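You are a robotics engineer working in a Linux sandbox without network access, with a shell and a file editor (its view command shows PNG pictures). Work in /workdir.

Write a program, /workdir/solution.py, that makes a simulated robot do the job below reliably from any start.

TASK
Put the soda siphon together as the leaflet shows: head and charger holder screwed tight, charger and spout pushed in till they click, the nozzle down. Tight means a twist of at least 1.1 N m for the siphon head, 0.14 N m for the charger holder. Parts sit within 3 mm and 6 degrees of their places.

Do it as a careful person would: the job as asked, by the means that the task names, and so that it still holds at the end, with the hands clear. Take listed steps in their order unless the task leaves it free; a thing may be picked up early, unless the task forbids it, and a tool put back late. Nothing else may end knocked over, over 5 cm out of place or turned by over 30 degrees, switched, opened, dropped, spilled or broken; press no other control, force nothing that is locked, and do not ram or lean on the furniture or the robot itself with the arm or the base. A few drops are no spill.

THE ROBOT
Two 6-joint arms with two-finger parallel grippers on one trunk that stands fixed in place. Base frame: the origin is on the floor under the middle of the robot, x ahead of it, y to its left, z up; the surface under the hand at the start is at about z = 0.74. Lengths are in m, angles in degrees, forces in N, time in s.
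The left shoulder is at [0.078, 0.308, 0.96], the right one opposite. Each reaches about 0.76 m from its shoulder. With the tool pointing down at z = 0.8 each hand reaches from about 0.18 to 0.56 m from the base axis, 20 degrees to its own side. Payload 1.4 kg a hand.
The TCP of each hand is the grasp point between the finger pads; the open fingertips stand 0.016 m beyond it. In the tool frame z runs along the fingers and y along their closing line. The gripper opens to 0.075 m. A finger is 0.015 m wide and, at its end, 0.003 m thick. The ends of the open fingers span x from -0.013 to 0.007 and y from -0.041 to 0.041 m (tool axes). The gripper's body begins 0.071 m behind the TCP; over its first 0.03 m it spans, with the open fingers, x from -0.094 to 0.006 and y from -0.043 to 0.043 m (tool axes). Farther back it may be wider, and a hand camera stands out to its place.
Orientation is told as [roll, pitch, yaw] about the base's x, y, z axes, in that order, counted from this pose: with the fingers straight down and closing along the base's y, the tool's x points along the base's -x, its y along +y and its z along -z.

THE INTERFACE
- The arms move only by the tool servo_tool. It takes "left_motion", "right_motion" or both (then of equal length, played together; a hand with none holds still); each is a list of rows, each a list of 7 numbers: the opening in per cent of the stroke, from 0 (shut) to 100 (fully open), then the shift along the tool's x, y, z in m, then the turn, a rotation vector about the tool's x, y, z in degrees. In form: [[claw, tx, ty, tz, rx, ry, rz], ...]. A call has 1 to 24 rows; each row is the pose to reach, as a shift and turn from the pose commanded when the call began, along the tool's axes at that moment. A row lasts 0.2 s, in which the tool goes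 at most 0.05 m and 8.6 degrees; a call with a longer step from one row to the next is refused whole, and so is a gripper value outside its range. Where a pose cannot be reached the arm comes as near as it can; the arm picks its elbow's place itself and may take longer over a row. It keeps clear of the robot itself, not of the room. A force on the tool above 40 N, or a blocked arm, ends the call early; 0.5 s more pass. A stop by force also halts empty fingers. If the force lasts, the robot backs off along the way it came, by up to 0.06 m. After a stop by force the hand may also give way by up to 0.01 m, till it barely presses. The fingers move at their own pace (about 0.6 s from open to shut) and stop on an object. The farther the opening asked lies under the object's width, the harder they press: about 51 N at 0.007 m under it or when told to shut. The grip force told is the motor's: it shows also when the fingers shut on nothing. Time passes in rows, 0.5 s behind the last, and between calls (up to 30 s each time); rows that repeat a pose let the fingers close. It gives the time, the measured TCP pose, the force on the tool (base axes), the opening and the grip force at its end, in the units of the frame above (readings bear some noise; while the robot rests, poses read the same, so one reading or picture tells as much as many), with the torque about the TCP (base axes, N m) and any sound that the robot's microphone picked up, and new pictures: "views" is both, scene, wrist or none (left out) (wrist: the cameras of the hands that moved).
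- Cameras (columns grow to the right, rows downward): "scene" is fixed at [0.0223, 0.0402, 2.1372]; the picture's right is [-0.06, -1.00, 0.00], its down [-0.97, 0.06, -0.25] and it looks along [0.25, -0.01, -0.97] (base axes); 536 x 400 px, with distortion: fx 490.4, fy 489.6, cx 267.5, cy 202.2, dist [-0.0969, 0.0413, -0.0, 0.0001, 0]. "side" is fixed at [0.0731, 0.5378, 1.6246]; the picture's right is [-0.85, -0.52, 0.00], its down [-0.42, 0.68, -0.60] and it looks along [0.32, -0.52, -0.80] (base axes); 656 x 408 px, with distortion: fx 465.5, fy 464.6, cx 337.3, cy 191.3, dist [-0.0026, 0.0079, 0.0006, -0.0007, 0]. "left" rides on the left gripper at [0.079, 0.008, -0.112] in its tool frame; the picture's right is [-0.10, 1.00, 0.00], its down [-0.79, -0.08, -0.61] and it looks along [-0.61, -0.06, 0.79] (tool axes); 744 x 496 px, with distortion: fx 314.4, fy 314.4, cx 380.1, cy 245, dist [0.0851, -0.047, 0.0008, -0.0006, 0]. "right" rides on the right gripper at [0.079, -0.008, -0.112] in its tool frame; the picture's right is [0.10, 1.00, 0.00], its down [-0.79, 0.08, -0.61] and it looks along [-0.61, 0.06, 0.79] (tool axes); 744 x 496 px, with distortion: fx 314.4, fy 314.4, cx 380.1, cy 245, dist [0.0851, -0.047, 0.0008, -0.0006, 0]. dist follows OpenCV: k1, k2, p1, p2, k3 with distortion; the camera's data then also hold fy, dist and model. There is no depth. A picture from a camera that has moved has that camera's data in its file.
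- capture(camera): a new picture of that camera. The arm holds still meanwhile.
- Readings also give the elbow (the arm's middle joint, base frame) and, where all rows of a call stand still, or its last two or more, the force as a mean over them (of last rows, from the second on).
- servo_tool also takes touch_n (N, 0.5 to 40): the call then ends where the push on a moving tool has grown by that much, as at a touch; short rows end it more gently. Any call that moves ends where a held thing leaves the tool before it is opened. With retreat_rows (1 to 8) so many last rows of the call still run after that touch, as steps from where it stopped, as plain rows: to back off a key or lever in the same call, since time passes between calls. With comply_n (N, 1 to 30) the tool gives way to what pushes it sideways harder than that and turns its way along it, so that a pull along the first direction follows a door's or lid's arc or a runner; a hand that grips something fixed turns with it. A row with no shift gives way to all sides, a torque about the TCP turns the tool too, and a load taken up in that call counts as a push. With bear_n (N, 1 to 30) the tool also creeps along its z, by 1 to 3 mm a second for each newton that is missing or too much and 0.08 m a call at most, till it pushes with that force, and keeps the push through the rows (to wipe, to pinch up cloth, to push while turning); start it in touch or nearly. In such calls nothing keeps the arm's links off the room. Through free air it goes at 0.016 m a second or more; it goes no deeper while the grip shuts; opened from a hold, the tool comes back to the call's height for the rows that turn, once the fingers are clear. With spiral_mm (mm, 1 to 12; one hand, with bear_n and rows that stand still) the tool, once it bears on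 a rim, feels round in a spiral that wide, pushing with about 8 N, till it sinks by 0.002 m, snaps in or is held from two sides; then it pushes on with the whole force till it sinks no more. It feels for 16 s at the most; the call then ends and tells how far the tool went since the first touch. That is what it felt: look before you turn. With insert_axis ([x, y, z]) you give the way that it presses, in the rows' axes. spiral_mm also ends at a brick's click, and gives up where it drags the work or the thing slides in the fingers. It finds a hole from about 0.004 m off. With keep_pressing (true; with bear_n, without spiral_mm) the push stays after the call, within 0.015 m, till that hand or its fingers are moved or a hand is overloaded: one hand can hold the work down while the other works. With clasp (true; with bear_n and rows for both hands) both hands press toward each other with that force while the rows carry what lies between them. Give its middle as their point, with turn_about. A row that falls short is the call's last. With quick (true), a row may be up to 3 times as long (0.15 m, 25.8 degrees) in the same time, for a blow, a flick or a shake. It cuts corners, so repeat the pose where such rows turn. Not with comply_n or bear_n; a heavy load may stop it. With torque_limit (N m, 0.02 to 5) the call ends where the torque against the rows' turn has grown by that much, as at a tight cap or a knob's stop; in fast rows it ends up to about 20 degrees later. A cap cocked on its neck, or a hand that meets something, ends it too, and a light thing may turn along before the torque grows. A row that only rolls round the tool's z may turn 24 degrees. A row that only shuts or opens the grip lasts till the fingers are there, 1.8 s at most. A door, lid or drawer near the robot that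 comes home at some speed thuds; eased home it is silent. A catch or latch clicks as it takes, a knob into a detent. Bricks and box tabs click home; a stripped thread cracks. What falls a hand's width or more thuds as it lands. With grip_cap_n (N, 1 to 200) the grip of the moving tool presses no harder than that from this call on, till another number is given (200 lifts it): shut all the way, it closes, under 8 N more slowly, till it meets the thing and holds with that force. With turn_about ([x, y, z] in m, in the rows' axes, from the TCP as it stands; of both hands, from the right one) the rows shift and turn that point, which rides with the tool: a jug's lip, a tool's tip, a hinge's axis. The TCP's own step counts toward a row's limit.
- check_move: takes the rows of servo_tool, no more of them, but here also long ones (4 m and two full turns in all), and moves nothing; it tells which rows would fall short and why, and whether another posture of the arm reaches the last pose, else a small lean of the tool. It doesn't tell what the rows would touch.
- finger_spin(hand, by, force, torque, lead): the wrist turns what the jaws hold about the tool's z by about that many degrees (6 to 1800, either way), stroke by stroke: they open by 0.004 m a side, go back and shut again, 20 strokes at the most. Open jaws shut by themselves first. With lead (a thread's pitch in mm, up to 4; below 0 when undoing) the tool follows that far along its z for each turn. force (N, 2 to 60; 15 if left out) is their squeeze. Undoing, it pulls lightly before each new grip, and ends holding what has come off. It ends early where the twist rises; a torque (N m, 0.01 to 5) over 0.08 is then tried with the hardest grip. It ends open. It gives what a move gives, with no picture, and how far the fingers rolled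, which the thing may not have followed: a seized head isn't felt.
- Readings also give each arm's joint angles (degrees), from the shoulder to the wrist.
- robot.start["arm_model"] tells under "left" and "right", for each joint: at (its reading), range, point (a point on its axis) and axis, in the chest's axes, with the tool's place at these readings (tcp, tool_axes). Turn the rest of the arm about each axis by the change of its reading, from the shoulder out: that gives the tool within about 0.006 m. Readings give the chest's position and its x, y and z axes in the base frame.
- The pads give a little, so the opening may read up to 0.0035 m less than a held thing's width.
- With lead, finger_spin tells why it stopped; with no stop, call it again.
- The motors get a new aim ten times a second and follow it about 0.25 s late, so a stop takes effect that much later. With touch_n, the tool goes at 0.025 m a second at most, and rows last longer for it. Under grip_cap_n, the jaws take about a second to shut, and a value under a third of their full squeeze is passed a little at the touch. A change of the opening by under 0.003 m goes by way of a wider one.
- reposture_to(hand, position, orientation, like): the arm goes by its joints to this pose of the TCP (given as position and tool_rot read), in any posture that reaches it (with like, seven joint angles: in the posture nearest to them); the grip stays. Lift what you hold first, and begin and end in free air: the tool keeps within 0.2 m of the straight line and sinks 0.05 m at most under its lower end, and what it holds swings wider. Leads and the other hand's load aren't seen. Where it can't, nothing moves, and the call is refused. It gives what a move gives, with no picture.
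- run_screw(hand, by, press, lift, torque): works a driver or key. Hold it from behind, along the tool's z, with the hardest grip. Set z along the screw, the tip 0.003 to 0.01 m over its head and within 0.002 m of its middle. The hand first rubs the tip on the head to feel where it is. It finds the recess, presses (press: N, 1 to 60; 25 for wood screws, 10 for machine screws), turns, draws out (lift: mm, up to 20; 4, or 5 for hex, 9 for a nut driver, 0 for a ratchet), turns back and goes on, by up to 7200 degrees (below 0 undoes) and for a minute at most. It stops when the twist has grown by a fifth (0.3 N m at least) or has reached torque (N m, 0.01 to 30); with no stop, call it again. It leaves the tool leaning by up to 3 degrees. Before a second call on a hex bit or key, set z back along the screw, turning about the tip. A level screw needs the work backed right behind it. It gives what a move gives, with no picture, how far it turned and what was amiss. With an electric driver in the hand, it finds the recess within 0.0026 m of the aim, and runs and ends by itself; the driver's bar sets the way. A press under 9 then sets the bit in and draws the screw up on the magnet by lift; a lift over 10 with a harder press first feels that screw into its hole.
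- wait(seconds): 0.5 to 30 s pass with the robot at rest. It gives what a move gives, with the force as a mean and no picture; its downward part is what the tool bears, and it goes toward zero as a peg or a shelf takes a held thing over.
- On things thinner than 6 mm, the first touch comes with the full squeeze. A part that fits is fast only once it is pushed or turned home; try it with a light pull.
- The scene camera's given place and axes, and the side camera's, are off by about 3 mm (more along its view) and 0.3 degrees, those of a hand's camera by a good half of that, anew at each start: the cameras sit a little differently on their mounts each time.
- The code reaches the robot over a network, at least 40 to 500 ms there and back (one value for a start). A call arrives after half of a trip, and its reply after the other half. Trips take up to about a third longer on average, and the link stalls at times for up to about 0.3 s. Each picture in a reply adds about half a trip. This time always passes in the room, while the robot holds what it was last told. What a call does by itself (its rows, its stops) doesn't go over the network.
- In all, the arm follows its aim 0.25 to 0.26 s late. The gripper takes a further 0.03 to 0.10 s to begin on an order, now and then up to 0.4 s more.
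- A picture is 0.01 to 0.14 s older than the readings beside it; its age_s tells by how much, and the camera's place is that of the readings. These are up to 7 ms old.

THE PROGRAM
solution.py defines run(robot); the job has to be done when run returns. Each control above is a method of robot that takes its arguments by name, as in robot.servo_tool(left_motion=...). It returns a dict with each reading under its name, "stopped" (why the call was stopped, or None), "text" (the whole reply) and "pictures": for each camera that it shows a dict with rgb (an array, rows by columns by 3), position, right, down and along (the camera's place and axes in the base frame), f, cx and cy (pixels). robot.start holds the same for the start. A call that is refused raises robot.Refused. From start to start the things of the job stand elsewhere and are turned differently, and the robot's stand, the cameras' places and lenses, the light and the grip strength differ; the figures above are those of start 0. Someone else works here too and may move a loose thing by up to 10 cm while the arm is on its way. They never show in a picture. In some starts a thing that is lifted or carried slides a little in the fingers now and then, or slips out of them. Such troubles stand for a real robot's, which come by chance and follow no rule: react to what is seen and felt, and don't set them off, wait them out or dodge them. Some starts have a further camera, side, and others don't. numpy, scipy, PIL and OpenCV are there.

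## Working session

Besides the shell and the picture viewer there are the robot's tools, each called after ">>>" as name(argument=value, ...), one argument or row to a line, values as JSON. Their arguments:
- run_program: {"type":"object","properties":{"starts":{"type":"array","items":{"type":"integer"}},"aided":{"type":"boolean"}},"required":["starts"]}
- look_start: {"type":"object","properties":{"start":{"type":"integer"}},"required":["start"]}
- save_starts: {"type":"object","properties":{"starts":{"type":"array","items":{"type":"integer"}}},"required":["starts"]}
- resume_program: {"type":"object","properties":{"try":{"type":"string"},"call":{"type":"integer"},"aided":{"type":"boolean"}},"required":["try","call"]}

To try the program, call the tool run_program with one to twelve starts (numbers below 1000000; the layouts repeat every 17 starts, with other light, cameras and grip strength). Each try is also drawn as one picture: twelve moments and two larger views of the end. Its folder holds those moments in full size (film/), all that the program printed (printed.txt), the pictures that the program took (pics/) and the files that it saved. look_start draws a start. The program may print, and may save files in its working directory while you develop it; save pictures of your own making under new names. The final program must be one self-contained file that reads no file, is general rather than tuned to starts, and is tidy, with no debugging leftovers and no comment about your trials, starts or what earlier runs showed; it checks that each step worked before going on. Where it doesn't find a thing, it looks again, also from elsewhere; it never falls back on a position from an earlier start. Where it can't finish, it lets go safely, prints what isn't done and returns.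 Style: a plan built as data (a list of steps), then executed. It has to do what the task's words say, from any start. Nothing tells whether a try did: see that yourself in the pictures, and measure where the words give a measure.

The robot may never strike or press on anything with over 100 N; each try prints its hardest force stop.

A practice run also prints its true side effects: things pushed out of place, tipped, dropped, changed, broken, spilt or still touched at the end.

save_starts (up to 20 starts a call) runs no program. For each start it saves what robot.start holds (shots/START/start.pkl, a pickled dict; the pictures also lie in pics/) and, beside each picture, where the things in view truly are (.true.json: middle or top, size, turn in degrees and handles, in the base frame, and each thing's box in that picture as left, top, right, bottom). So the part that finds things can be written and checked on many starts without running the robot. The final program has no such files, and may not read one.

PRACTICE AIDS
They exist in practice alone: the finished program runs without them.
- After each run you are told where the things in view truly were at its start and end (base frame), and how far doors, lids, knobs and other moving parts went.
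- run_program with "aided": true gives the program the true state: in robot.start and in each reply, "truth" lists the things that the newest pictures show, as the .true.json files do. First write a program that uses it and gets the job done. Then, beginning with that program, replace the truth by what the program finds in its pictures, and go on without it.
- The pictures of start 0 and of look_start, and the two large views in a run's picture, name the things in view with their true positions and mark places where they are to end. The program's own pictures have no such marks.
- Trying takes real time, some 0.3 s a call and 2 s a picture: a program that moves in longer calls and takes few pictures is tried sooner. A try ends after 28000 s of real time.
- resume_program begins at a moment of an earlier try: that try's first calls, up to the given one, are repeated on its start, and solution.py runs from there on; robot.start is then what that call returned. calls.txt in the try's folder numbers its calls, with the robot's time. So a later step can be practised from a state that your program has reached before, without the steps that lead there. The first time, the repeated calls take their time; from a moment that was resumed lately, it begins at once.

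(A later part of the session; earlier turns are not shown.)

```bash
cd /workdir; cat src/d_belief.py src/e_vision.py
```

```text
# ---------------------------------------------------------------- what is known of the poses

TABLE = 0.74
MOUNT = pose(np.array([79.1, -8, -112]) * MM,
             orthonormal(np.array([[0.0979, 0.9952, 0], [-0.7871, 0.0772, -0.6119], [-0.609, 0.0601, 0.7909]]).T))
MOUNTS = {"right": MOUNT, "left": np.diag([1, -1, 1, 1]) @ MOUNT @ np.diag([-1, 1, 1, 1])}
BACKLASH = np.radians([-0.13, -0.04, -0.01, 0, -0.06, -0.08])
WANDER = spread(0.8, 0.15)


class Belief:
    """One Kalman filter over the arms' errors and the poses of all things.

    Each entry has six numbers. A pose is held against its parent: the room (None), a hand or another thing.
    A hand is its arm's base, the joints with their offsets and sag, a wander that changes with the posture,
    and the tool's own offset."""

    def __init__(self, chains):
        self.chains = chains
        kinds = ("", " base", " offset", " sag", " wander", " camera")
        names = [side + kind for side in SIDES for kind in kinds] + list(SHAPES)
        self.slot = {name: slice(6 * i, 6 * i + 6) for i, name in enumerate(names)}
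        self.P = np.zeros((6 * len(names),) * 2)
        self.parent, self.local, self.hands = {}, {}, {}
        self.q = {side: chains[side].zero for side in SIDES}
        self.heading = {side: np.zeros(6) for side in SIDES}
        for side in SIDES:
            self.put(side + " base", pose(chains[side].points[0], turn(Y, -0.95)), spread(8, 0.5))
            self.put(side + " offset", np.zeros(6), spread(np.radians(0.35) / MM, 3.5))
            self.put(side + " sag", np.radians([0, 1.1, 0, 4, 9, 0]), np.diag(np.radians([0, 0.8, 0.8, 3, 5, 0]) ** 2))
            self.put(side + " wander", np.zeros(6), WANDER)
            self.put(side, pose(np.array([1.2, 0, -2]) * MM), spread(2, 0.3))
            self.put(side + " camera", MOUNTS[side], spread(1.5, 0.25), side)
        self.first_doubt = self.P.copy()

    def put(self, name, local, cov, parent=None):
        self.forget(name)
        self.parent[name], self.local[name] = parent, local
        self.P[self.slot[name], self.slot[name]] = cov

    def forget(self, name):
        self.P[self.slot[name]] = self.P[:, self.slot[name]] = 0
        self.local.pop(name, None)
        self.parent.pop(name, None)

    def things(self):
        return [name for name in SHAPES if name in self.local]

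    def root(self, name):
        """The hand that carries a thing, or else the thing that stands on the table under it."""
        while name not in SIDES and self.parent[name]:
            name = self.parent[name]
        return name

    def stack(self, name):
        """The thing and all that stands or falls with it."""
        return [other for other in self.things() if self.root(other) == self.root(name)]

    def load(self, side):
        return next((name for name in self.things() if self.parent[name] == side), None)

    def copy(self):
        other = copy.copy(self)
        other.P, other.parent, other.local = self.P.copy(), dict(self.parent), dict(self.local)
        other.q, other.heading, other.hands = dict(self.q), dict(self.heading), dict(self.hands)
        return other

    # -- hands

    def base(self, side):
        return self.local[side + " base"] @ pose(-self.chains[side].points[0])

    def joint_errors(self, side, q):
        offset = self.local[side + " offset"] + BACKLASH * self.heading[side]
        return offset + self.local[side + " sag"] * self.chains[side].levers(q + offset)

    def arm_at(self, side, q):
        """The true pose of the tool and the true places of the joints at these readings."""
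        T, _, points = self.chains[side].frames(q + self.joint_errors(side, q))
        base = self.base(side)
        return nudged(base @ T, self.local[side + " wander"]) @ self.local[side], apply(base, points)

    def posture(self, side, goal):
        """The readings at which the tool truly has this pose, and the room left to the arm's limits in degrees."""
        chain = self.chains[side]
        flange = nudged(goal @ inverse(self.local[side]), -self.local[side + " wander"])
        bent, spare = chain.solve(inverse(self.base(side)) @ flange)
        q = bent - self.joint_errors(side, bent - self.joint_errors(side, bent))
        room = np.degrees(np.minimum(q - chain.limits[:, 0], chain.limits[:, 1] - q).min(-1))
        return q, np.minimum(room, spare / MM - 3)

    def eased(self, side, goal):
        """The same pose of the tool, leaning by up to 20 degrees where the wrist cannot bend that far."""
        chain, q = self.chains[side], self.posture(side, goal)[0]
        excess = np.clip(q[..., 3] - np.clip(q[..., 3], *(chain.limits[3] + np.radians([8, -8]))), -0.35, 0.35)
        return pose(origin(goal), rot_exp(-chain.frames(q)[1][..., 3, :] * excess[..., None]) @ axes(goal))

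    def moved(self, side, q):
        change = q - self.q[side]
        self.heading[side] = np.where(np.abs(change) > np.radians(0.15), np.sign(change), self.heading[side])
        self.q[side] = q
        self.hands.pop(side, None)
        travel = np.degrees(norm(change * [1, 1, 1, 0.7, 0.7, 0.5]))
        keep, slot = np.exp(-travel / 80 - 0.02 * min(travel, 1)), self.slot[side + " wander"]
        self.local[side + " wander"] = self.local[side + " wander"] * keep
        self.P[slot] *= keep
        self.P[:, slot] *= keep
        self.P[slot, slot] += WANDER * (1 - keep ** 2)

    # -- poses

    def pose(self, name):
        if name is None:
            return np.eye(4)
        if name in SIDES:
            if name not in self.hands:
                self.hands[name] = self.arm_at(name, self.q[name])[0]
            return self.hands[name]
        return self.pose(self.parent[name]) @ self.local[name]

    def linear(self, name):
        """A pose in the room, and how its twist follows from the filter's entries."""
        J = np.zeros((6, len(self.P)))
        if name is None:
            return np.eye(4), J
        if name in SIDES:
            chain, q, base = self.chains[name], self.q[name], self.local[name + " base"]
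            bent = q + self.joint_errors(name, q)
            flange, by_joint = chain.jacobian(bent)
            above = nudged(self.base(name) @ flange, self.local[name + " wander"])
            J[:, self.slot[name + " base"]] = carry(origin(above) - origin(base))
            J[:, self.slot[name + " offset"]] = both(axes(base)) @ by_joint
            J[:, self.slot[name + " sag"]] = both(axes(base)) @ by_joint * chain.levers(bent)
            J[:, self.slot[name + " wander"]] = np.eye(6)
        else:
            above, J = self.linear(self.parent[name])
        T = above @ self.local[name]
        J = carry(origin(T) - origin(above)) @ J
        J[:, self.slot[name]] += both(axes(above))
        return T, J

    def relative(self, name, frame):
        """A pose in the axes of another, and how its twist in those axes follows from the entries."""
        (T, J), (F, K) = self.linear(name), self.linear(frame)
        return inverse(F) @ T, both(axes(F).T) @ (J - carry(origin(T) - origin(F)) @ K)

    def doubt(self, name, frame, point=(0, 0, 0)):
        """The covariance of a point of a thing, in the axes of another."""
        T, J = self.relative(name, frame)
        J = (carry(rotate(axes(T), point)) @ J)[:3]
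        return J @ self.P @ J.T

    def loosen(self, name, cov, point=(0, 0, 0)):
        """The thing may have moved about this point of it; cov is given in its parent's axes."""
        M = np.eye(6) if self.local[name].ndim == 1 else carry(-rotate(axes(self.local[name]), point))
        self.P[self.slot[name], self.slot[name]] += M @ cov @ M.T

    def attach(self, name, parent):
        """From now on the thing moves with this parent."""
        local, J = self.relative(name, parent)
        M = np.eye(len(self.P))
        M[self.slot[name]] = J
        self.P = M @ self.P @ M.T
        self.parent[name], self.local[name] = parent, local

    def update(self, J, information, pull):
        """Takes in a measurement with the cost (J x)' information (J x) / 2 - pull' (J x)."""
        PJ = self.P @ J.T
        gain = PJ @ np.linalg.inv(np.eye(len(J)) + information @ J @ PJ)
        step = gain @ pull
        self.P = self.P - gain @ information @ PJ.T
        self.P, self.hands = (self.P + self.P.T) / 2, {}
        for name, local in self.local.items():
            own = step[self.slot[name]]
            self.local[name] = local + own if local.ndim == 1 else nudged(local, own)

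    def tie(self, name, frame, point, at, rows, mm, axis=None, degrees=1.0):
        """A point of the thing lies at the given place of the frame along the frame's axes named by rows;
        axis = (direction in the thing, direction in the frame) makes these two agree as well."""
        T, J = self.relative(name, frame)
        J = carry(rotate(axes(T), point)) @ J
        information, error = np.zeros((6, 6)), np.r_[np.asarray(at) - apply(T, point), 0, 0, 0]
        information[rows, rows] = (np.asarray(mm) * MM) ** -2
        if axis is not None:
            now, wanted = rotate(axes(T), axis[0]), unit(axis[1])
            error[3:] = unit(cross(now, wanted)) * np.radians(degrees_between(now, wanted))
            information[3:, 3:] = (np.eye(3) - np.outer(wanted, wanted)) / np.radians(degrees) ** 2
        self.update(J, information, information @ error)


# ---------------------------------------------------------------- seeing

def ramp(x, zero, one):
    return np.clip((x - zero) / (one - zero), 0, 1)


# How well a colour suits a surface, from its brightness v and its green and blue shares g and b; the table is 1.
COLOURS = {
    "black": lambda v, g, b: ramp(v, 0.7, 0.42) * ramp(b, 0.55, 0.75) * ramp(b, 1.6, 1.3),
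    "red": lambda v, g, b: ramp(g, 0.78, 0.58) * ramp(b - g, -0.16, -0.08),
    "orange": lambda v, g, b: ramp(g, 0.74, 0.62) * ramp(b - g, -0.08, -0.16) * ramp(v, 0.4, 0.7),
    "gold": lambda v, g, b: ramp(g, 0.58, 0.68) * ramp(b - g, -0.2, -0.38),
    "wood": lambda v, g, b: ramp(g, 0.58, 0.68) * ramp(b - g, -0.07, -0.16) * ramp(b - g, -0.48, -0.36),
    "blue": lambda v, g, b: ramp(b, 1.18, 1.52),
    "paper": lambda v, g, b: ramp(v, 0.95, 1.3) * ramp(b, 0.65, 0.8) * ramp(b, 1.4, 1.2),
    "white top": lambda v, g, b: ramp(v, 0.75, 1.1) * ramp(b, 0.65, 0.8) * ramp(b, 1.4, 1.2) * ramp(
        v / (cv2.morphologyEx(v, cv2.MORPH_OPEN, np.ones((27, 27))) + 0.01), 1.04, 1.22),
    "white": lambda v, g, b: ramp(v, 0.2, 0.4) * ramp(b, 0.65, 0.8) * ramp(b, 1.4, 1.2),
}
LOOKS_LIKE = {"hand": "black", "black top": "black", "hole": "black", "gold top": "gold"}
PALETTE = [LOOKS_LIKE.get(s, s) for s in SURFACES]
NONE, HAND = SURFACES.index("none"), SURFACES.index("hand")


def sample(image, uv):
    """Bilinear samples at an array of pixels with three dimensions."""
    uv = uv.astype(np.float32)
    return cv2.remap(image, uv[..., 0], uv[..., 1], cv2.INTER_LINEAR, borderMode=cv2.BORDER_REPLICATE)


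def windows(image, uv, reach):
    """The square patches around some pixels."""
    uv = np.round(uv).astype(int)
    low = uv.min(0)
    crop = cv2.warpAffine(image, np.c_[np.eye(2), reach - low], (uv.max(0) - low + 2 * reach + 1).tolist(),
                          flags=cv2.INTER_NEAREST)
    return sliding_window_view(crop, (2 * reach + 1,) * 2)[uv[:, 1] - low[1], uv[:, 0] - low[0]]


class View:
    """A hand camera's picture, with its colours told against the table's."""

    def __init__(self, side, picture, grey):
        self.side, self.camera, self.lens = side, side + " camera", Lens(picture)
        self.image = picture["rgb"].astype(np.float32) / np.float32(grey)
        self.maps = {}

    def colour(self, name):
        if "shares" not in self.maps:
            red, green, blue = cv2.split(cv2.GaussianBlur(self.image, (0, 0), 0.7))
            self.maps["shares"] = (np.maximum(np.maximum(red, green), blue), (green + 0.05) / (red + 0.05),
                                   (blue + 0.05) / (red + 0.05))
        if name not in self.maps:
            self.maps[name] = COLOURS[name](*self.maps["shares"])
        return self.maps[name]

    def edges(self):
        """Each pixel's edge strength times the cosine and the sine of twice its direction."""
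        if "edges" not in self.maps:
            tone = cv2.GaussianBlur(np.sqrt(self.image + 0.05), (0, 0), 0.8)
            gx, gy = cv2.Sobel(tone, -1, 1, 0, scale=0.125), cv2.Sobel(tone, -1, 0, 1, scale=0.125)
            xx, yy, xy = (cv2.transform(a * b, np.ones((1, 3))) for a, b in ((gx, gx), (gy, gy), (gx, gy)))
            size = np.sqrt(xx + yy) + 1e-6
            gain = 1 / (size * (size + 0.025))
            self.maps["edges"] = ((xx - yy) * gain, 2 * xy * gain)
        return self.maps["edges"]

    def suits(self, outline, fetch):
        """How well the colours on both sides suit each point of an outline; fetch(map, points, side) reads a map."""
        result = None
        for a, b in set(zip(outline.inner, outline.outer)):
            chosen, weight = np.flatnonzero((outline.inner == a) & (outline.outer == b)), np.float32(1)
            for own, far, side in ((PALETTE[a], PALETTE[b], -1), (PALETTE[b], PALETTE[a], 1)):
                if own in COLOURS:
                    weight = weight * (0.2 + 0.8 * fetch(self.colour(own), chosen, side))
                elif own == "none" and far in COLOURS and far != "white":
                    weight = weight * (1 - 0.7 * fetch(self.colour(far), chosen, side))
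            if np.ndim(weight):
                result = np.ones((len(outline.uv),) + weight.shape[1:], np.float32) if result is None else result
                result[chosen] = weight
        return 1 if result is None else result


def scenery(belief, widths, camera, without=()):
    """All known shapes with their poses in a camera's axes."""
    back = inverse(belief.pose(camera))
    shapes = {name: SHAPES[name] for name in belief.things()}
    shapes.update({side: hand_shape(side, round(widths[side], 4)) for side in SIDES})
    return {name: (shape, back @ belief.pose(name)) for name, shape in shapes.items() if name not in without}


def cast(scene, rays):
    """Distance, surface and the number in the scene of what each ray from the camera meets first."""
    depth, surface, number = np.full(len(rays), np.inf), np.zeros(len(rays), int), np.full(len(rays), -1)
    for i, (shape, T) in enumerate(scene):
        d, s = shape.cast(T, rays)
        nearer = d < depth
        depth[nearer], surface[nearer], number[nearer] = d[nearer], s[nearer], i
    return depth, surface, number


class Outline:
    """The visible edges of a shape whose pose T is given in the camera's axes."""

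    def __init__(self, shape, T, lens, others, count=150):
        self.lens, self.points, self.share = lens, np.zeros((0, 3)), 0.0
        distance = max(norm(apply(T, shape.centre)), 0.06)
        spacing = max(2.2 * distance / lens.f[0], shape.radius / 50)
        points, tangents = shape.edges(origin(inverse(T)), spacing)
        seen, along = apply(T, points), tangents @ axes(T).T
        across = cross(unit(seen), along)
        keep = lens.inside(lens.pixels(seen), 4) & (norm(across) > 0.1)
        if not keep.any():
            return
        length = (norm(across) * spacing * lens.f[0] / norm(seen))[keep]
        points, tangents, seen, across = points[keep], tangents[keep], seen[keep], unit(across[keep])
        aside = across * 0.25 * distance / lens.f[0]
        rays = unit(np.vstack([seen - aside, seen + aside]))
        depth, surface = (a.reshape(2, -1) for a in shape.cast(T, rays))
        own = (depth.max(0) > norm(seen) - MM) & (surface[0] != surface[1])
        points, tangents, seen, across = points[own], tangents[own], seen[own], across[own]
        depth, surface = depth[:, own], surface[:, own]
        wide = aside[own] * 6
        near, behind, _ = (a.reshape(2, -1) for a in cast(others, unit(np.vstack([seen - wide, seen + wide]))))
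        surface = np.where((near < depth - MM) & (surface == NONE), behind, surface)
        looks = np.array(PALETTE)[surface]
        clear = (near.min(0) > norm(seen) - 3 * MM) & ~((looks[0] == looks[1]) & (behind == HAND).any(0))
        self.share = clear.sum() / max(len(clear), 1) * keep.mean()
        self.length = length[own] @ clear
        run = np.cumsum(length[own] * clear) / max(self.length / count, 1.5)
        chosen = np.flatnonzero(np.diff(np.floor(run), prepend=0))
        self.points, self.tangents = points[chosen], tangents[chosen]
        self.inner, self.outer = surface[:, chosen]
        self.across = across[chosen] @ axes(T)
        self.place(T)

    def place(self, T):
        """Projects the same points for another pose: pixels, normals, and pixels per twist."""
        seen = apply(T, self.points)
        self.uv = self.lens.pixels(seen)
        by_shift = np.swapaxes(self.lens.pixels(seen[:, None] + 1e-5 * np.eye(3)) - self.uv[:, None], 1, 2) / 1e-5
        tangent = unit(rotate(by_shift, self.tangents @ axes(T).T))
        normal = tangent[:, ::-1] * [-1, 1]
        self.normal = normal * np.where(dot(normal, rotate(by_shift, self.across @ axes(T).T)) < 0, -1, 1)[:, None]
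        self.by_twist = np.concatenate([by_shift, -by_shift @ skew(seen - origin(T))], -1)
        self.normal_by_twist = np.einsum("ni,nij->nj", self.normal, self.by_twist)


class Match:
    """A shape fitted to a picture. The pose is prior + root @ z, so z counts standard deviations."""

    def __init__(self, view, shape, prior, cov, others):
        self.view, self.shape, self.prior, self.others = view, shape, prior, others
        values, vectors = np.linalg.eigh(cov + spread(0.3, 0.2))
        self.root = vectors * np.sqrt(values)
        self.z, self.support, self.outline = np.zeros(6), 0.0, None

    def pose(self):
        return nudged(self.prior, self.root @ self.z)

    def draw(self):
        self.outline = Outline(self.shape, self.pose(), self.view.lens, self.others)
        return len(self.outline.points) >= 12 and self.view.lens.inside(self.outline.uv).all()

    def blur(self):
        """How many pixels the prior leaves open."""
        return np.sqrt((norm(self.outline.by_twist @ self.root) ** 2).mean(0).max())

    def scan(self, reach, bends=True):
        """Tries all shifts within reach for a few changes of size and tilt, and keeps the best."""
        line, view = self.outline, self.view
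        field = line.by_twist @ self.root
        mean = field.mean(0)
        still = np.linalg.svd(mean)[2][2:].T
        _, sizes, ways = np.linalg.svd(line.normal_by_twist @ self.root @ still, full_matrices=False)
        steps = np.minimum(2.0 * sizes[:3] / np.sqrt(len(field)) / 1.3, [5, 2, 1] if bends else 0).astype(int)
        trials = np.array(list(itertools.product(*(np.arange(-n, n + 1) * 2.2 / (n + 0.3) for n in steps))))
        trials = trials[norm(trials) < 2.9] @ ways[:3] @ still.T
        offsets = np.clip(np.round(np.einsum("nij,tj->tni", field, trials)), -25, 25).astype(int)
        slack = np.abs(offsets).max()
        angle = 2 * np.arctan2(line.normal[:, 1], line.normal[:, 0]).astype(np.float32)[:, None, None]
        cos, sin = (windows(m, line.uv, reach + slack) for m in view.edges())
        response = np.maximum(cos * np.cos(angle) + sin * np.sin(angle), 0) * view.suits(
            line, lambda m, i, side: windows(m, line.uv[i] + 2 * side * line.normal[i], reach + slack))
        response = cv2.dilate(response.reshape(-1, response.shape[2]), np.ones((3, 3))).reshape(response.shape)
        patches = sliding_window_view(response, (2 * reach + 1,) * 2, axis=(1, 2))
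        shifts = np.stack(np.meshgrid(*[np.arange(-reach, reach + 1)] * 2), -1) @ np.linalg.pinv(mean).T
        best = -np.inf
        for trial, offset in zip(trials, offsets + slack):
            fit = cv2.blur(patches[np.arange(len(offset)), offset[:, 1], offset[:, 0]].mean(0), (2, 2), anchor=(0, 0))
            score = fit - dot(self.z + trial + shifts, self.z + trial + shifts) / 150
            if score.max() > best:
                best, at = score.max(), np.unravel_index(score.argmax(), score.shape)
                z, self.support = self.z + trial + shifts[at], fit[at]
        self.z = z

    def probe(self, reach):
        """The distance along each normal to the likeliest edge, and how good that edge is."""
        line, view = self.outline, self.view
        s = np.arange(-reach - 1.25, reach + 1.3, 0.5)
        path = line.uv[:, None] + s[:, None] * line.normal[:, None]
        beside = (line.normal[:, ::-1] * [-1, 1])[:, None]
        profile = sum(sample(view.image, path + k * beside) for k in (-1, 0, 1)) / 3
        step = norm(profile[:, 3:] - profile[:, :-3])
        s, path = (s[3:] + s[:-3]) / 2, (path[:, 3:] + path[:, :-3]) / 2
        angle = 2 * np.arctan2(line.normal[:, 1], line.normal[:, 0])[:, None]
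        cos, sin = (sample(m, path) for m in view.edges())
        good = np.maximum(cos * np.cos(angle) + sin * np.sin(angle), 0) * view.suits(
            line, lambda m, i, side: sample(m, path[i] + 2 * side * line.normal[i, None]))
        peak = (step[:, 1:-1] >= step[:, 2:]) & (step[:, 1:-1] > step[:, :-2])
        score = peak * good[:, 1:-1] * np.sqrt(step[:, 1:-1]) * np.exp(-0.5 * (s[1:-1] / (0.8 * reach)) ** 2)
        rows, i = np.arange(len(score)), score.argmax(1) + 1
        a, b, c = step[rows, i - 1], step[rows, i], step[rows, i + 1]
        found = score.max(1) > 0
        return np.where(found, s[i] + 0.25 * (a - c) / np.minimum(a - 2 * b + c, -1e-6), 0), found * good[rows, i]

    def settle(self, reach):
        """One round of robust least squares on the edges near the outline."""
        self.outline.place(self.pose())
        gap, good = self.probe(reach)
        J = self.outline.normal_by_twist
        A, start = J @ self.root, self.z
        trust = good * min(self.outline.length / 6, 40) / len(gap) / max(0.5, reach / 3) ** 2
        for _ in range(5):
            miss = gap - A @ (self.z - start)
            weight = trust / (1 + (miss / (reach / 3)) ** 2)
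            self.z = np.linalg.solve(A.T @ (weight[:, None] * A) + np.eye(6), A.T @ (weight * (gap + A @ start)))
        self.support = float(np.mean(good * ramp(np.abs(gap - A @ (self.z - start)), 1.6, 0.6)))
        self.information, self.pull = J.T @ (weight[:, None] * J), J.T @ (weight * (gap + A @ start))

    def find(self, guess=None, reach=70):
        """Looks near the guess, or as far around the prior as that leaves open. False if the shape is out of view."""
        if guess is not None:
            self.z = np.linalg.solve(self.root, twist_to(self.prior, guess))
        if not self.draw():
            return False
        if self.blur() > 1.2:
            self.scan(int(min(3.5 * self.blur() + 2, reach)))
        return True

    def polish(self):
        for reaches in ((4, 3), (2, 1.5, 1.5)):
            if not self.draw():
                self.support = 0.0
                return
            for reach in reaches:
                self.settle(reach)

    def evidence(self):
        """The fit as information, no surer than shapes and lenses allow."""
        T = self.pose()
        middle = apply(T, self.outline.points.mean(0))
        floor = spread(0.12 + 0.7 * norm(middle), 0.3)
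        floor[:3, :3] += np.outer(middle, middle) * 0.005 ** 2
        M = carry(origin(T) - middle)
        soften = np.linalg.inv(np.eye(6) + self.information @ M @ floor @ M.T)
        return soften @ self.information, soften @ self.pull
```

```bash
cd /workdir; cat src/f_find.py src/g_space.py
```

```text
# ---------------------------------------------------------------- finding the things

BENCH = ((0.13, 0.64), (-0.58, 0.48))
LYING = {"tube": pose((0, 0, 4 * MM), turn(Y, 86))}
# name: its colour, the middle of that colour in the thing (mm), half its width (mm), turns to try (degrees)
MARKS = {
    "bottle": ("red", (0, 0, 70), 30, [0]),
    "gasket": ("orange", (0, 0, 4), 14, [0]),
    "foot": ("black", (0, 0, 10), 40, [0]),
    "block": ("wood", (0, 0, 28), 45, range(0, 180, 20)),
    "tube": ("blue", (0, 0, 148), 11, range(0, 360, 15)),
    "sleeve": ("white top", (0, 0, 56), 17, [0]),
    "holder": ("black", (0, 0, 40), 16, [0]),
    "charger": ("gold", (0, 0, 38), 10, [0]),
    "head": ("gold", (52, 0, 50), 9, range(0, 360, 20)),
    "spout": ("black", (-18, 0, 0), 10, range(0, 360, 20)),
}
ENOUGH = {"bottle": 0.4, "gasket": 0.4, "foot": 0.35, "block": 0.35, "tube": 0.3, "sleeve": 0.35, "holder": 0.4,
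          "charger": 0.35, "head": 0.3, "spout": 0.3, "left": 0.3, "right": 0.3}


def resting_poses(name):
    """The ways a thing may rest, as poses over the point (0, 0) of the table, with how far each may be off."""
    turns = MARKS[name][3]
    free = np.ptp(turns) / len(turns)
    if name == "tube":
        ways = [(LYING[name], spread((60, 60, 0.7), (0.5, 0.5, free))),
                (pose((0, 0, 8 * MM), turn(Y, 21)), spread((60, 60, 5), (6, 6, 6)))]
    elif name == "spout":
        ways = [(pose((0, 0, 47.4 * MM)), spread((60, 60, 1.5), (3, 2, free)))]
    else:
        ways = [(np.eye(4), spread((60, 60, 0.1), (0.1, 0.1, free)))]
    return [(pose((0, 0, TABLE), turn(Z, yaw)) @ T, cov) for T, cov in ways for yaw in turns]


def patches_of(view, camera, scene, colour, height, size, count):
    """Places at this height over the table where the picture shows an unexplained patch of a colour."""
    cell = 3 * MM
    grid = np.stack(np.meshgrid(*(np.arange(*span, cell) for span in BENCH), [height]), -1)[:, :, 0]
    seen = apply(inverse(camera), grid)
    uv = view.lens.pixels(seen)
    level = sample(view.colour(colour), uv) * view.lens.inside(uv)
    lit = level > 0.1
    depth, surface, _ = cast(scene, unit(seen[lit]))
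    level[lit] *= (depth > norm(seen[lit]) - 15 * MM) & (np.array(PALETTE)[surface] != colour)
    scale = size * MM / cell
    level = cv2.morphologyEx(level, cv2.MORPH_CLOSE, np.ones((2 * int(min(scale, 5)) + 1,) * 2))
    blob = cv2.GaussianBlur(level, (0, 0), 0.6 * scale) - 0.9 * cv2.GaussianBlur(level, (0, 0), 1.8 * scale)
    peaks = (blob >= cv2.dilate(blob, np.ones((2 * int(scale) + 1,) * 2))) & (blob > 0.1)
    return grid[peaks][np.argsort(-blob[peaks])[:count]]


class Eyes:
    """Keeps the belief in step with the hand cameras' pictures."""

    def __init__(self, belief, widths, grey):
        self.belief, self.widths, self.grey = belief, widths, grey

    def view(self, side, picture):
        return View(side, picture, self.grey[side])

    def learn_grey(self, side, shots):
        """The table's colour in this camera: the middle of the brighter half of the table's middle."""
        grid = np.stack(np.meshgrid(np.linspace(0.2, 0.46, 40), np.linspace(-0.3, 0.2, 60), [TABLE]), -1).reshape(-1, 3)
        colours = []
        for camera, picture in shots:
            lens = Lens(picture)
            uv = lens.pixels(apply(inverse(camera), grid))
            u, v = uv[lens.inside(uv) & (uv[:, 1] < 200)].astype(int).T
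            colours.append(picture["rgb"][v, u])
        colours = np.vstack(colours).astype(float) + 1
        shade = colours / colours.mean(1, keepdims=True)
        self.grey[side] = np.median(shade, 0) * np.percentile(colours.mean(1), 60)

    def match(self, view, name, belief=None):
        belief = belief or self.belief
        scene = scenery(belief, self.widths, view.camera)
        shape, _ = scene.pop(name)
        prior, J = belief.relative(name, view.camera)
        match = Match(view, shape, prior, J @ belief.P @ J.T, list(scene.values()))
        match.name, match.J = name, J
        return match

    def accept(self, match):
        self.belief.update(match.J, *match.evidence())

    def track(self, view, name):
        """Refines a known thing. True if it is seen, False if it should show but does not, else None."""
        match = self.match(view, name)
        if not match.find() or match.outline.share < 0.25:
            return None
        plain = match.outline.share > 0.6 and match.blur() < 20
        match.polish()
        self.note(view, match)
        if match.support > 0.85 * ENOUGH[name] and match.outline.share > 0.2 and norm(match.z) < 5.5:
            self.accept(match)
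            return True
        return False if plain and (match.support < 0.6 * ENOUGH[name] or norm(match.z) > 5.5) else None

    def track_widely(self, view, name):
        """Seeks a thing that has moved more than was thought: on the table, in the fingers or on its base."""
        trial, parent = self.belief.copy(), self.belief.parent[name]
        trial.loosen(name, spread((12, 12, 0.1), (0.1, 0.1, 12)) if parent is None else
                     spread((4, 1, 4), (4, 10, 4)) if parent in SIDES else spread((2, 2, 5), (5, 5, 15)), SHAPES[name].centre)
        match = self.match(view, name, trial)
        if not match.find():
            return False
        if match.draw():
            match.scan(6)
        match.polish()
        self.note(view, match)
        if match.support < ENOUGH[name] + 0.05 or match.outline.share < 0.35 or norm(match.z) > 4.5:
            return False
        self.belief.P = trial.P
        self.accept(match)
        return True

    def note(self, view, match):
        pass

    def candidates(self, view, name):
        """The best fit for each likely place of a thing that rests on the table, best first."""
        colour, mark, size, _ = MARKS[name]
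        belief = self.belief.copy()
        belief.forget(name)
        camera, scene = belief.pose(view.camera), list(scenery(belief, self.widths, view.camera).values())
        found = []
        for height, ways in itertools.groupby(resting_poses(name), lambda w: round(apply(w[0], np.array(mark) * MM)[2], 3)):
            ways = list(ways)
            for place in patches_of(view, camera, scene, colour, height, size, 3):
                if name == "spout" and "block" in belief.local and norm(place - origin(belief.pose("block"))) > 0.1:
                    continue
                trials = []
                for T, cov in ways:
                    belief.put(name, shifted(T, place - apply(T, np.array(mark) * MM)), cov)
                    match = self.match(view, name, belief)
                    match.start = belief.local[name], cov
                    if match.draw() and match.outline.share > 0.45:
                        reach = int(4 + (0.5 * size + 3) * MM * view.lens.f[0] / norm(place - origin(camera)))
                        match.scan(reach, bends=len(ways) == 1)
                        trials.append(match)
                trials = sorted(trials, key=lambda m: -m.support)[:3]
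                for match in trials:
                    if match.draw():
                        match.scan(5)
                    match.polish()
                trials = [m for m in trials if m.support > 0 and m.outline.share > 0.45]
                found += sorted(trials, key=lambda m: -m.support)[:1]
        return sorted(found, key=lambda m: -m.support)

    def adopt(self, match):
        self.belief.put(match.name, *match.start)
        self.accept(match)

    def track_all(self, view, names=None):
        """Refines the known things, the surest to be told first; returns what was told of each."""
        return {name: self.track(view, name) for name in MARKS
                if name in self.belief.local and (names is None or name in names)}

    def track_fingers(self, view):
        """The fingers show where the camera sits on its hand."""
        return self.track(view, view.side)


class Shot:
    """A picture with the postures that it was taken in."""

    def __init__(self, eyes, side, picture):
        self.side, self.picture = side, picture
        self.q, self.heading = dict(eyes.belief.q), dict(eyes.belief.heading)

    def recall(self, eyes):
        for side in SIDES:
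            eyes.belief.moved(side, self.q[side])
        eyes.belief.heading = dict(self.heading)
        return self.picture and eyes.view(self.side, self.picture)


def find_leaflet(eyes, shots):
    """Tries all places of the leaning sheet for a border that is white inside and not outside."""
    share, zero = np.linspace(0.02, 0.98, 30), np.zeros(30)
    border = [(np.c_[zero + out, (share - 0.5) * 420], 1) for out in (5, 295)]
    border += [(np.c_[share * 300, zero + y], 1) for y in (-205, 205)]
    border += [(np.c_[zero + out, (share - 0.5) * 420], -1) for out in (-8, 308)]
    border += [(np.c_[share * 300, zero + y], -1) for y in (-218, 218)]
    up, across = np.vstack([b[0] for b in border]).T
    points, signs = np.c_[up * 0.543, across, up * 0.84] * MM, np.repeat([b[1] for b in border], 30)
    x, y, yaw = (a.ravel() for a in np.meshgrid(np.arange(0.46, 0.66, 0.007), np.arange(-0.22, 0.22, 0.008), [-3, 0, 3]))
    poses, score = pose(np.c_[x, y, 0 * x + TABLE], turn(Z, yaw)), 0
    for shot in shots:
        view = shot.recall(eyes)
        uv = view.lens.pixels(apply(inverse(eyes.belief.pose(view.camera)) @ poses, points))
        white = cv2.GaussianBlur(view.colour("paper"), (0, 0), 1.5)
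        score = score + (sample(white, uv) * view.lens.inside(uv)) @ signs
    eyes.belief.put("leaflet", poses[score.argmax()], spread(0, 0))


def find_in_shots(eyes, shots, name):
    """Adopts the place of a thing that most of the pictures agree on."""
    best, now = None, Shot(eyes, None, None)
    for shot in shots:
        for match in eyes.candidates(shot.recall(eyes), name)[:1]:
            if match.support < ENOUGH[name]:
                continue
            trial = Eyes(eyes.belief.copy(), eyes.widths, eyes.grey)
            trial.adopt(match)
            votes = [trial.track(other.recall(trial), name) for other in shots if other is not shot]
            merit = match.support - ENOUGH[name] + 0.1 * votes.count(True) - 0.15 * votes.count(False)
            if merit > (best[0] if best else 0):
                best = merit, trial.belief
        if best and best[0] > 0.3:
            break
    if best:
        vars(eyes.belief).update(vars(best[1]))
    now.recall(eyes)
    return bool(best)


def read_survey(eyes, shots):
    """Finds the things, and the arms' errors with them, from pictures of the whole table."""
    belief, now = eyes.belief, Shot(eyes, None, None)
    for side in SIDES:
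        eyes.learn_grey(side, [(belief.arm_at(side, s.q[side])[0] @ MOUNTS[side], s.picture)
                               for s in shots if s.side == side])
    for shot in shots:
        view = shot.recall(eyes)
        eyes.track_fingers(view)
        eyes.track_all(view)
        for name in ("bottle", "gasket", "foot", "block"):
            if name not in belief.local:
                for match in eyes.candidates(view, name)[:1]:
                    if match.support > ENOUGH[name] + 0.15 and match.outline.share > 0.7:
                        eyes.adopt(match)
    belief.P = belief.first_doubt.copy()
    for name in belief.things():
        belief.loosen(name, spread((8, 8, 0.1), (0.1, 0.1, 3)))
    for side in SIDES:
        for name in (side + " offset", side + " base"):
            belief.P[belief.slot[name], belief.slot[name]] *= 0.25
    for shot in shots:
        view = shot.recall(eyes)
        eyes.track_fingers(view)
        eyes.track_all(view)
    find_leaflet(eyes, shots)
    for name in ("bottle", "gasket", "foot", "block", "spout", "tube", "head", "charger", "holder", "sleeve"):
        if name not in belief.local:
            find_in_shots(eyes, shots, name)
    now.recall(eyes)


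# ---------------------------------------------------------------- keeping clear

# Balls (x, y, z, radius) in mm that fill a finger, with y counted from its inner face, and the rest of the hand.
FINGER_BALLS = np.array([
    (-4, 1.3, 14.5, 1.6), (4, 1.3, 14.5, 1.6), (-8.5, 2, 8, 2.2), (3, 2.4, 8, 2.5), (-13.5, 2.5, 0, 2.7), (-5, 3, 0, 3),
    (2, 3.3, 0, 3.3), (-19, 3, -9, 3.2), (-9, 3.8, -9, 4), (1, 4.4, -9, 4.5), (-26, 4, -20, 4.5), (-13, 5, -20, 5.3),
    (-1, 6.5, -20, 6.5), (-36, 5, -33, 5.3), (-20, 7, -33, 7.2), (-3, 9, -33, 9), (-55, 7, -51, 7.5), (-38, 8, -48, 8.5),
    (-22, 10, -48, 10), (-5, 13, -48, 12), (-84, 13, -65, 10), (-62, 13, -63, 11), (-36, 13, -61, 12), (-6, 14, -61, 12)])
BODY_BALLS = np.array([(x, y, -67, 8) for x in (-6, -30) for y in (-24, -8, 8, 24)]
                      + [(x, y, -89, 20) for x in (-16, -44, -74) for y in (-25, 0, 25)]
                      + [(-44, 0, -118, 33), (-44, 0, -150, 35), (15, 0, -125, 13), (48, 0, -125, 13)])
HAND_BALLS = 2 * len(FINGER_BALLS) + len(BODY_BALLS) + 1
PLATE = Shape(Hull(box((-150, 162), (-440, 440), (798, 857)), "hand"))
SURROUNDINGS = Shape(*(Hull(box((-500, 300), (side * near, side * 1200), (-100, top)), "none")
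                       for side in (-1, 1) for near, top in ((465, 60), (550, 130))),
                     *(Hull(box((-20, 300), (side * 480, side * 1200), (0, 270)), "none") for side in (-1, 1)),
                     Hull(box((190, 400), (-1200, 1200), (-100, 1000)), "none"))


def hand_balls(side, width):
    finger = FINGER_BALLS + [0, width / 2 / MM, 0, 0]
    return np.vstack([finger, finger * [1, -1, 1, 1], BODY_BALLS, (87, 8 * OUTWARD[side], -122, 23)]) * MM


def robot_balls(belief, side, q, width, load=None):
    """Centres and radii of balls that fill an arm in these postures: the hand, its load, then the links."""
    T, joints = belief.arm_at(side, q)
    balls = hand_balls(side, width)
    if load is not None:
        shape, local = load
        balls = np.vstack([balls, np.c_[apply(local, shape.filling[:, :3]), shape.filling[:, 3]]])
    wrist = apply(T, WRIST)
    motor = wrist + unit(joints[..., 4, :] - wrist) * 50 * MM
    line = lambda a, b, n: [joints[..., a, :] + s * (joints[..., b, :] - joints[..., a, :]) for s in np.arange(n) / n]
    links = np.stack([wrist, motor, (motor + joints[..., 3, :]) / 2] + line(3, 2, 6) + line(2, 1, 5), -2)
    radii = np.r_[balls[:, 3], np.array([36, 38, 38, 42] + [36] * 5 + [50] + [40] * 4) * MM]
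    return np.concatenate([apply(T, balls[:, :3]), links], -2), radii


class Room:
    """The clearances of one arm, with a given opening and load, from everything else."""
    FAR = 0.05

    def __init__(self, belief, widths, side, width=None, without=()):
        self.belief, self.side, self.width = belief, side, widths[side] if width is None else width
        carried = {s: belief.load(s) for s in SIDES}
        loads = {s: (SHAPES[n], belief.local[n]) if n and n not in without else None for s, n in carried.items()}
        self.load = loads[side]
        self.shapes = {n: (SHAPES[n], belief.pose(n)) for n in belief.things()
                       if n not in without and n not in carried.values()}
        self.shapes["plate"] = PLATE, np.eye(4)
        if "leaflet" in belief.local:
            self.shapes["surroundings"] = SURROUNDINGS, pose(origin(belief.pose("leaflet")))
        other = OTHER[side]
        self.other = robot_balls(belief, other, belief.q[other], widths[other], loads[other])
        self.names = list(self.shapes) + ["table", "arm"]

    def gaps(self, q):
        """For each posture, the gap to each of self.names; at most FAR."""
        centres, radii = robot_balls(self.belief, self.side, np.atleast_2d(q), self.width, self.load)
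        gaps = [shape.gap(T, centres, radii, self.FAR).min(1) for shape, T in self.shapes.values()]
        gaps.append((centres[..., 2] - radii).min(1) - TABLE)
        theirs, sizes = self.other
        reach = (radii + self.FAR)[:, None]
        near = ((centres > (theirs.T - sizes).min(1) - reach) & (centres < (theirs.T + sizes).max(1) + reach)).all(-1)
        apart = np.full(near.shape, np.inf)
        apart[near] = (cdist(centres[near], theirs) - sizes).min(1)
        gaps.append((apart - radii).min(1))
        return np.minimum(np.transpose(gaps), self.FAR)

    def needs(self, usual, **special):
        """Gaps to keep, in mm: the usual one, or a special one from things named."""
        return np.array([special.get(name, usual + {"arm": 8, "plate": 4}.get(name, 0)) for name in self.names]) * MM


def joint_line(a, b, degrees=2.0):
    count = int(np.degrees(norm((b - a) * [1, 1, 1, 0.6, 0.6, 0.4])) / degrees) + 1
    return a + np.arange(1, count + 1)[:, None] / count * (b - a)


def effort(a, b):
    return np.degrees(norm((b - a) * [1, 1, 1, 0.6, 0.6, 0.4]))


def tool_turns(tilts, azimuths, rolls=(0,)):
    """Turns of the tool: leaning from straight down toward an azimuth, then rolled about the fingers."""
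    tilt, azimuth, roll = (a.ravel() for a in np.meshgrid(tilts, azimuths, rolls, indexing="ij"))
    return turn(Z, azimuth) @ turn(Y, -tilt) @ DOWN @ turn(Z, roll)


def route(room, start, goal):
    """Postures that lead clear from one posture to another, or None."""
    belief, side = room.belief, room.side
    ends = belief.arm_at(side, np.array([start, goal]))[0]

    def stations(q, T):
        shifts = [Z * up for up in (0.04, 0.08, 0.13, 0.19)] + [-T[:3, 2] * back + Z * up for back in (0.05, 0.1)
                                                                for up in (0, 0.06)]
        postures, room_left = belief.posture(side, shifted(T, np.array(shifts)))
        raised = q + np.radians([(0, -12, 0, 0, 0, 0), (0, 0, -18, 0, 0, 0), (0, -20, -10, 10, 0, 0)])
        return [q, *postures[room_left > 1], *np.clip(raised, *(belief.chains[side].limits + [0.03, -0.03]).T)]

    places = np.array([(x, y * OUTWARD[side], z) for x in (0.26, 0.38) for y in (0.12, 0.25, 0.38) for z in (1.0, 1.1)])
    hubs, room_left = belief.posture(side, pose(places[:, None], tool_turns([10, 40], [0])).reshape(-1, 4, 4))
    nodes = np.array([start, goal, *stations(start, ends[0])[1:], *stations(goal, ends[1])[1:], *hubs[room_left > 1]])
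    at_ends = room.gaps(np.array([start, goal]))
    for margin in (22, 12, 5):
        full = room.needs(margin)
        needs = lambda q: np.minimum(full, np.min(at_ends[:, None] - 1.5 * MM + 0.3 * MM * np.array(
            [effort(q, start), effort(q, goal)])[..., None], 0))
        usable = (room.gaps(nodes) >= needs(nodes)).all(1)
        cost = np.where(usable & usable[:, None], effort(nodes, nodes[:, None]) + 6, 0)
        cleared = set()
        for _ in range(120):
            before = dijkstra(cost, indices=0, return_predecessors=True)[1]
            if before[1] < 0:
                break
            chain = [1]
            while chain[0]:
                chain.insert(0, before[chain[0]])
            for a, b in set(zip(chain, chain[1:])) - cleared:
                line = joint_line(nodes[a], nodes[b])
                if (room.gaps(line) < needs(line)).any():
                    cost[a, b] = cost[b, a] = 0
                    break
                cleared.add((a, b))
            else:
                return nodes[chain[1:]]
    return None
```

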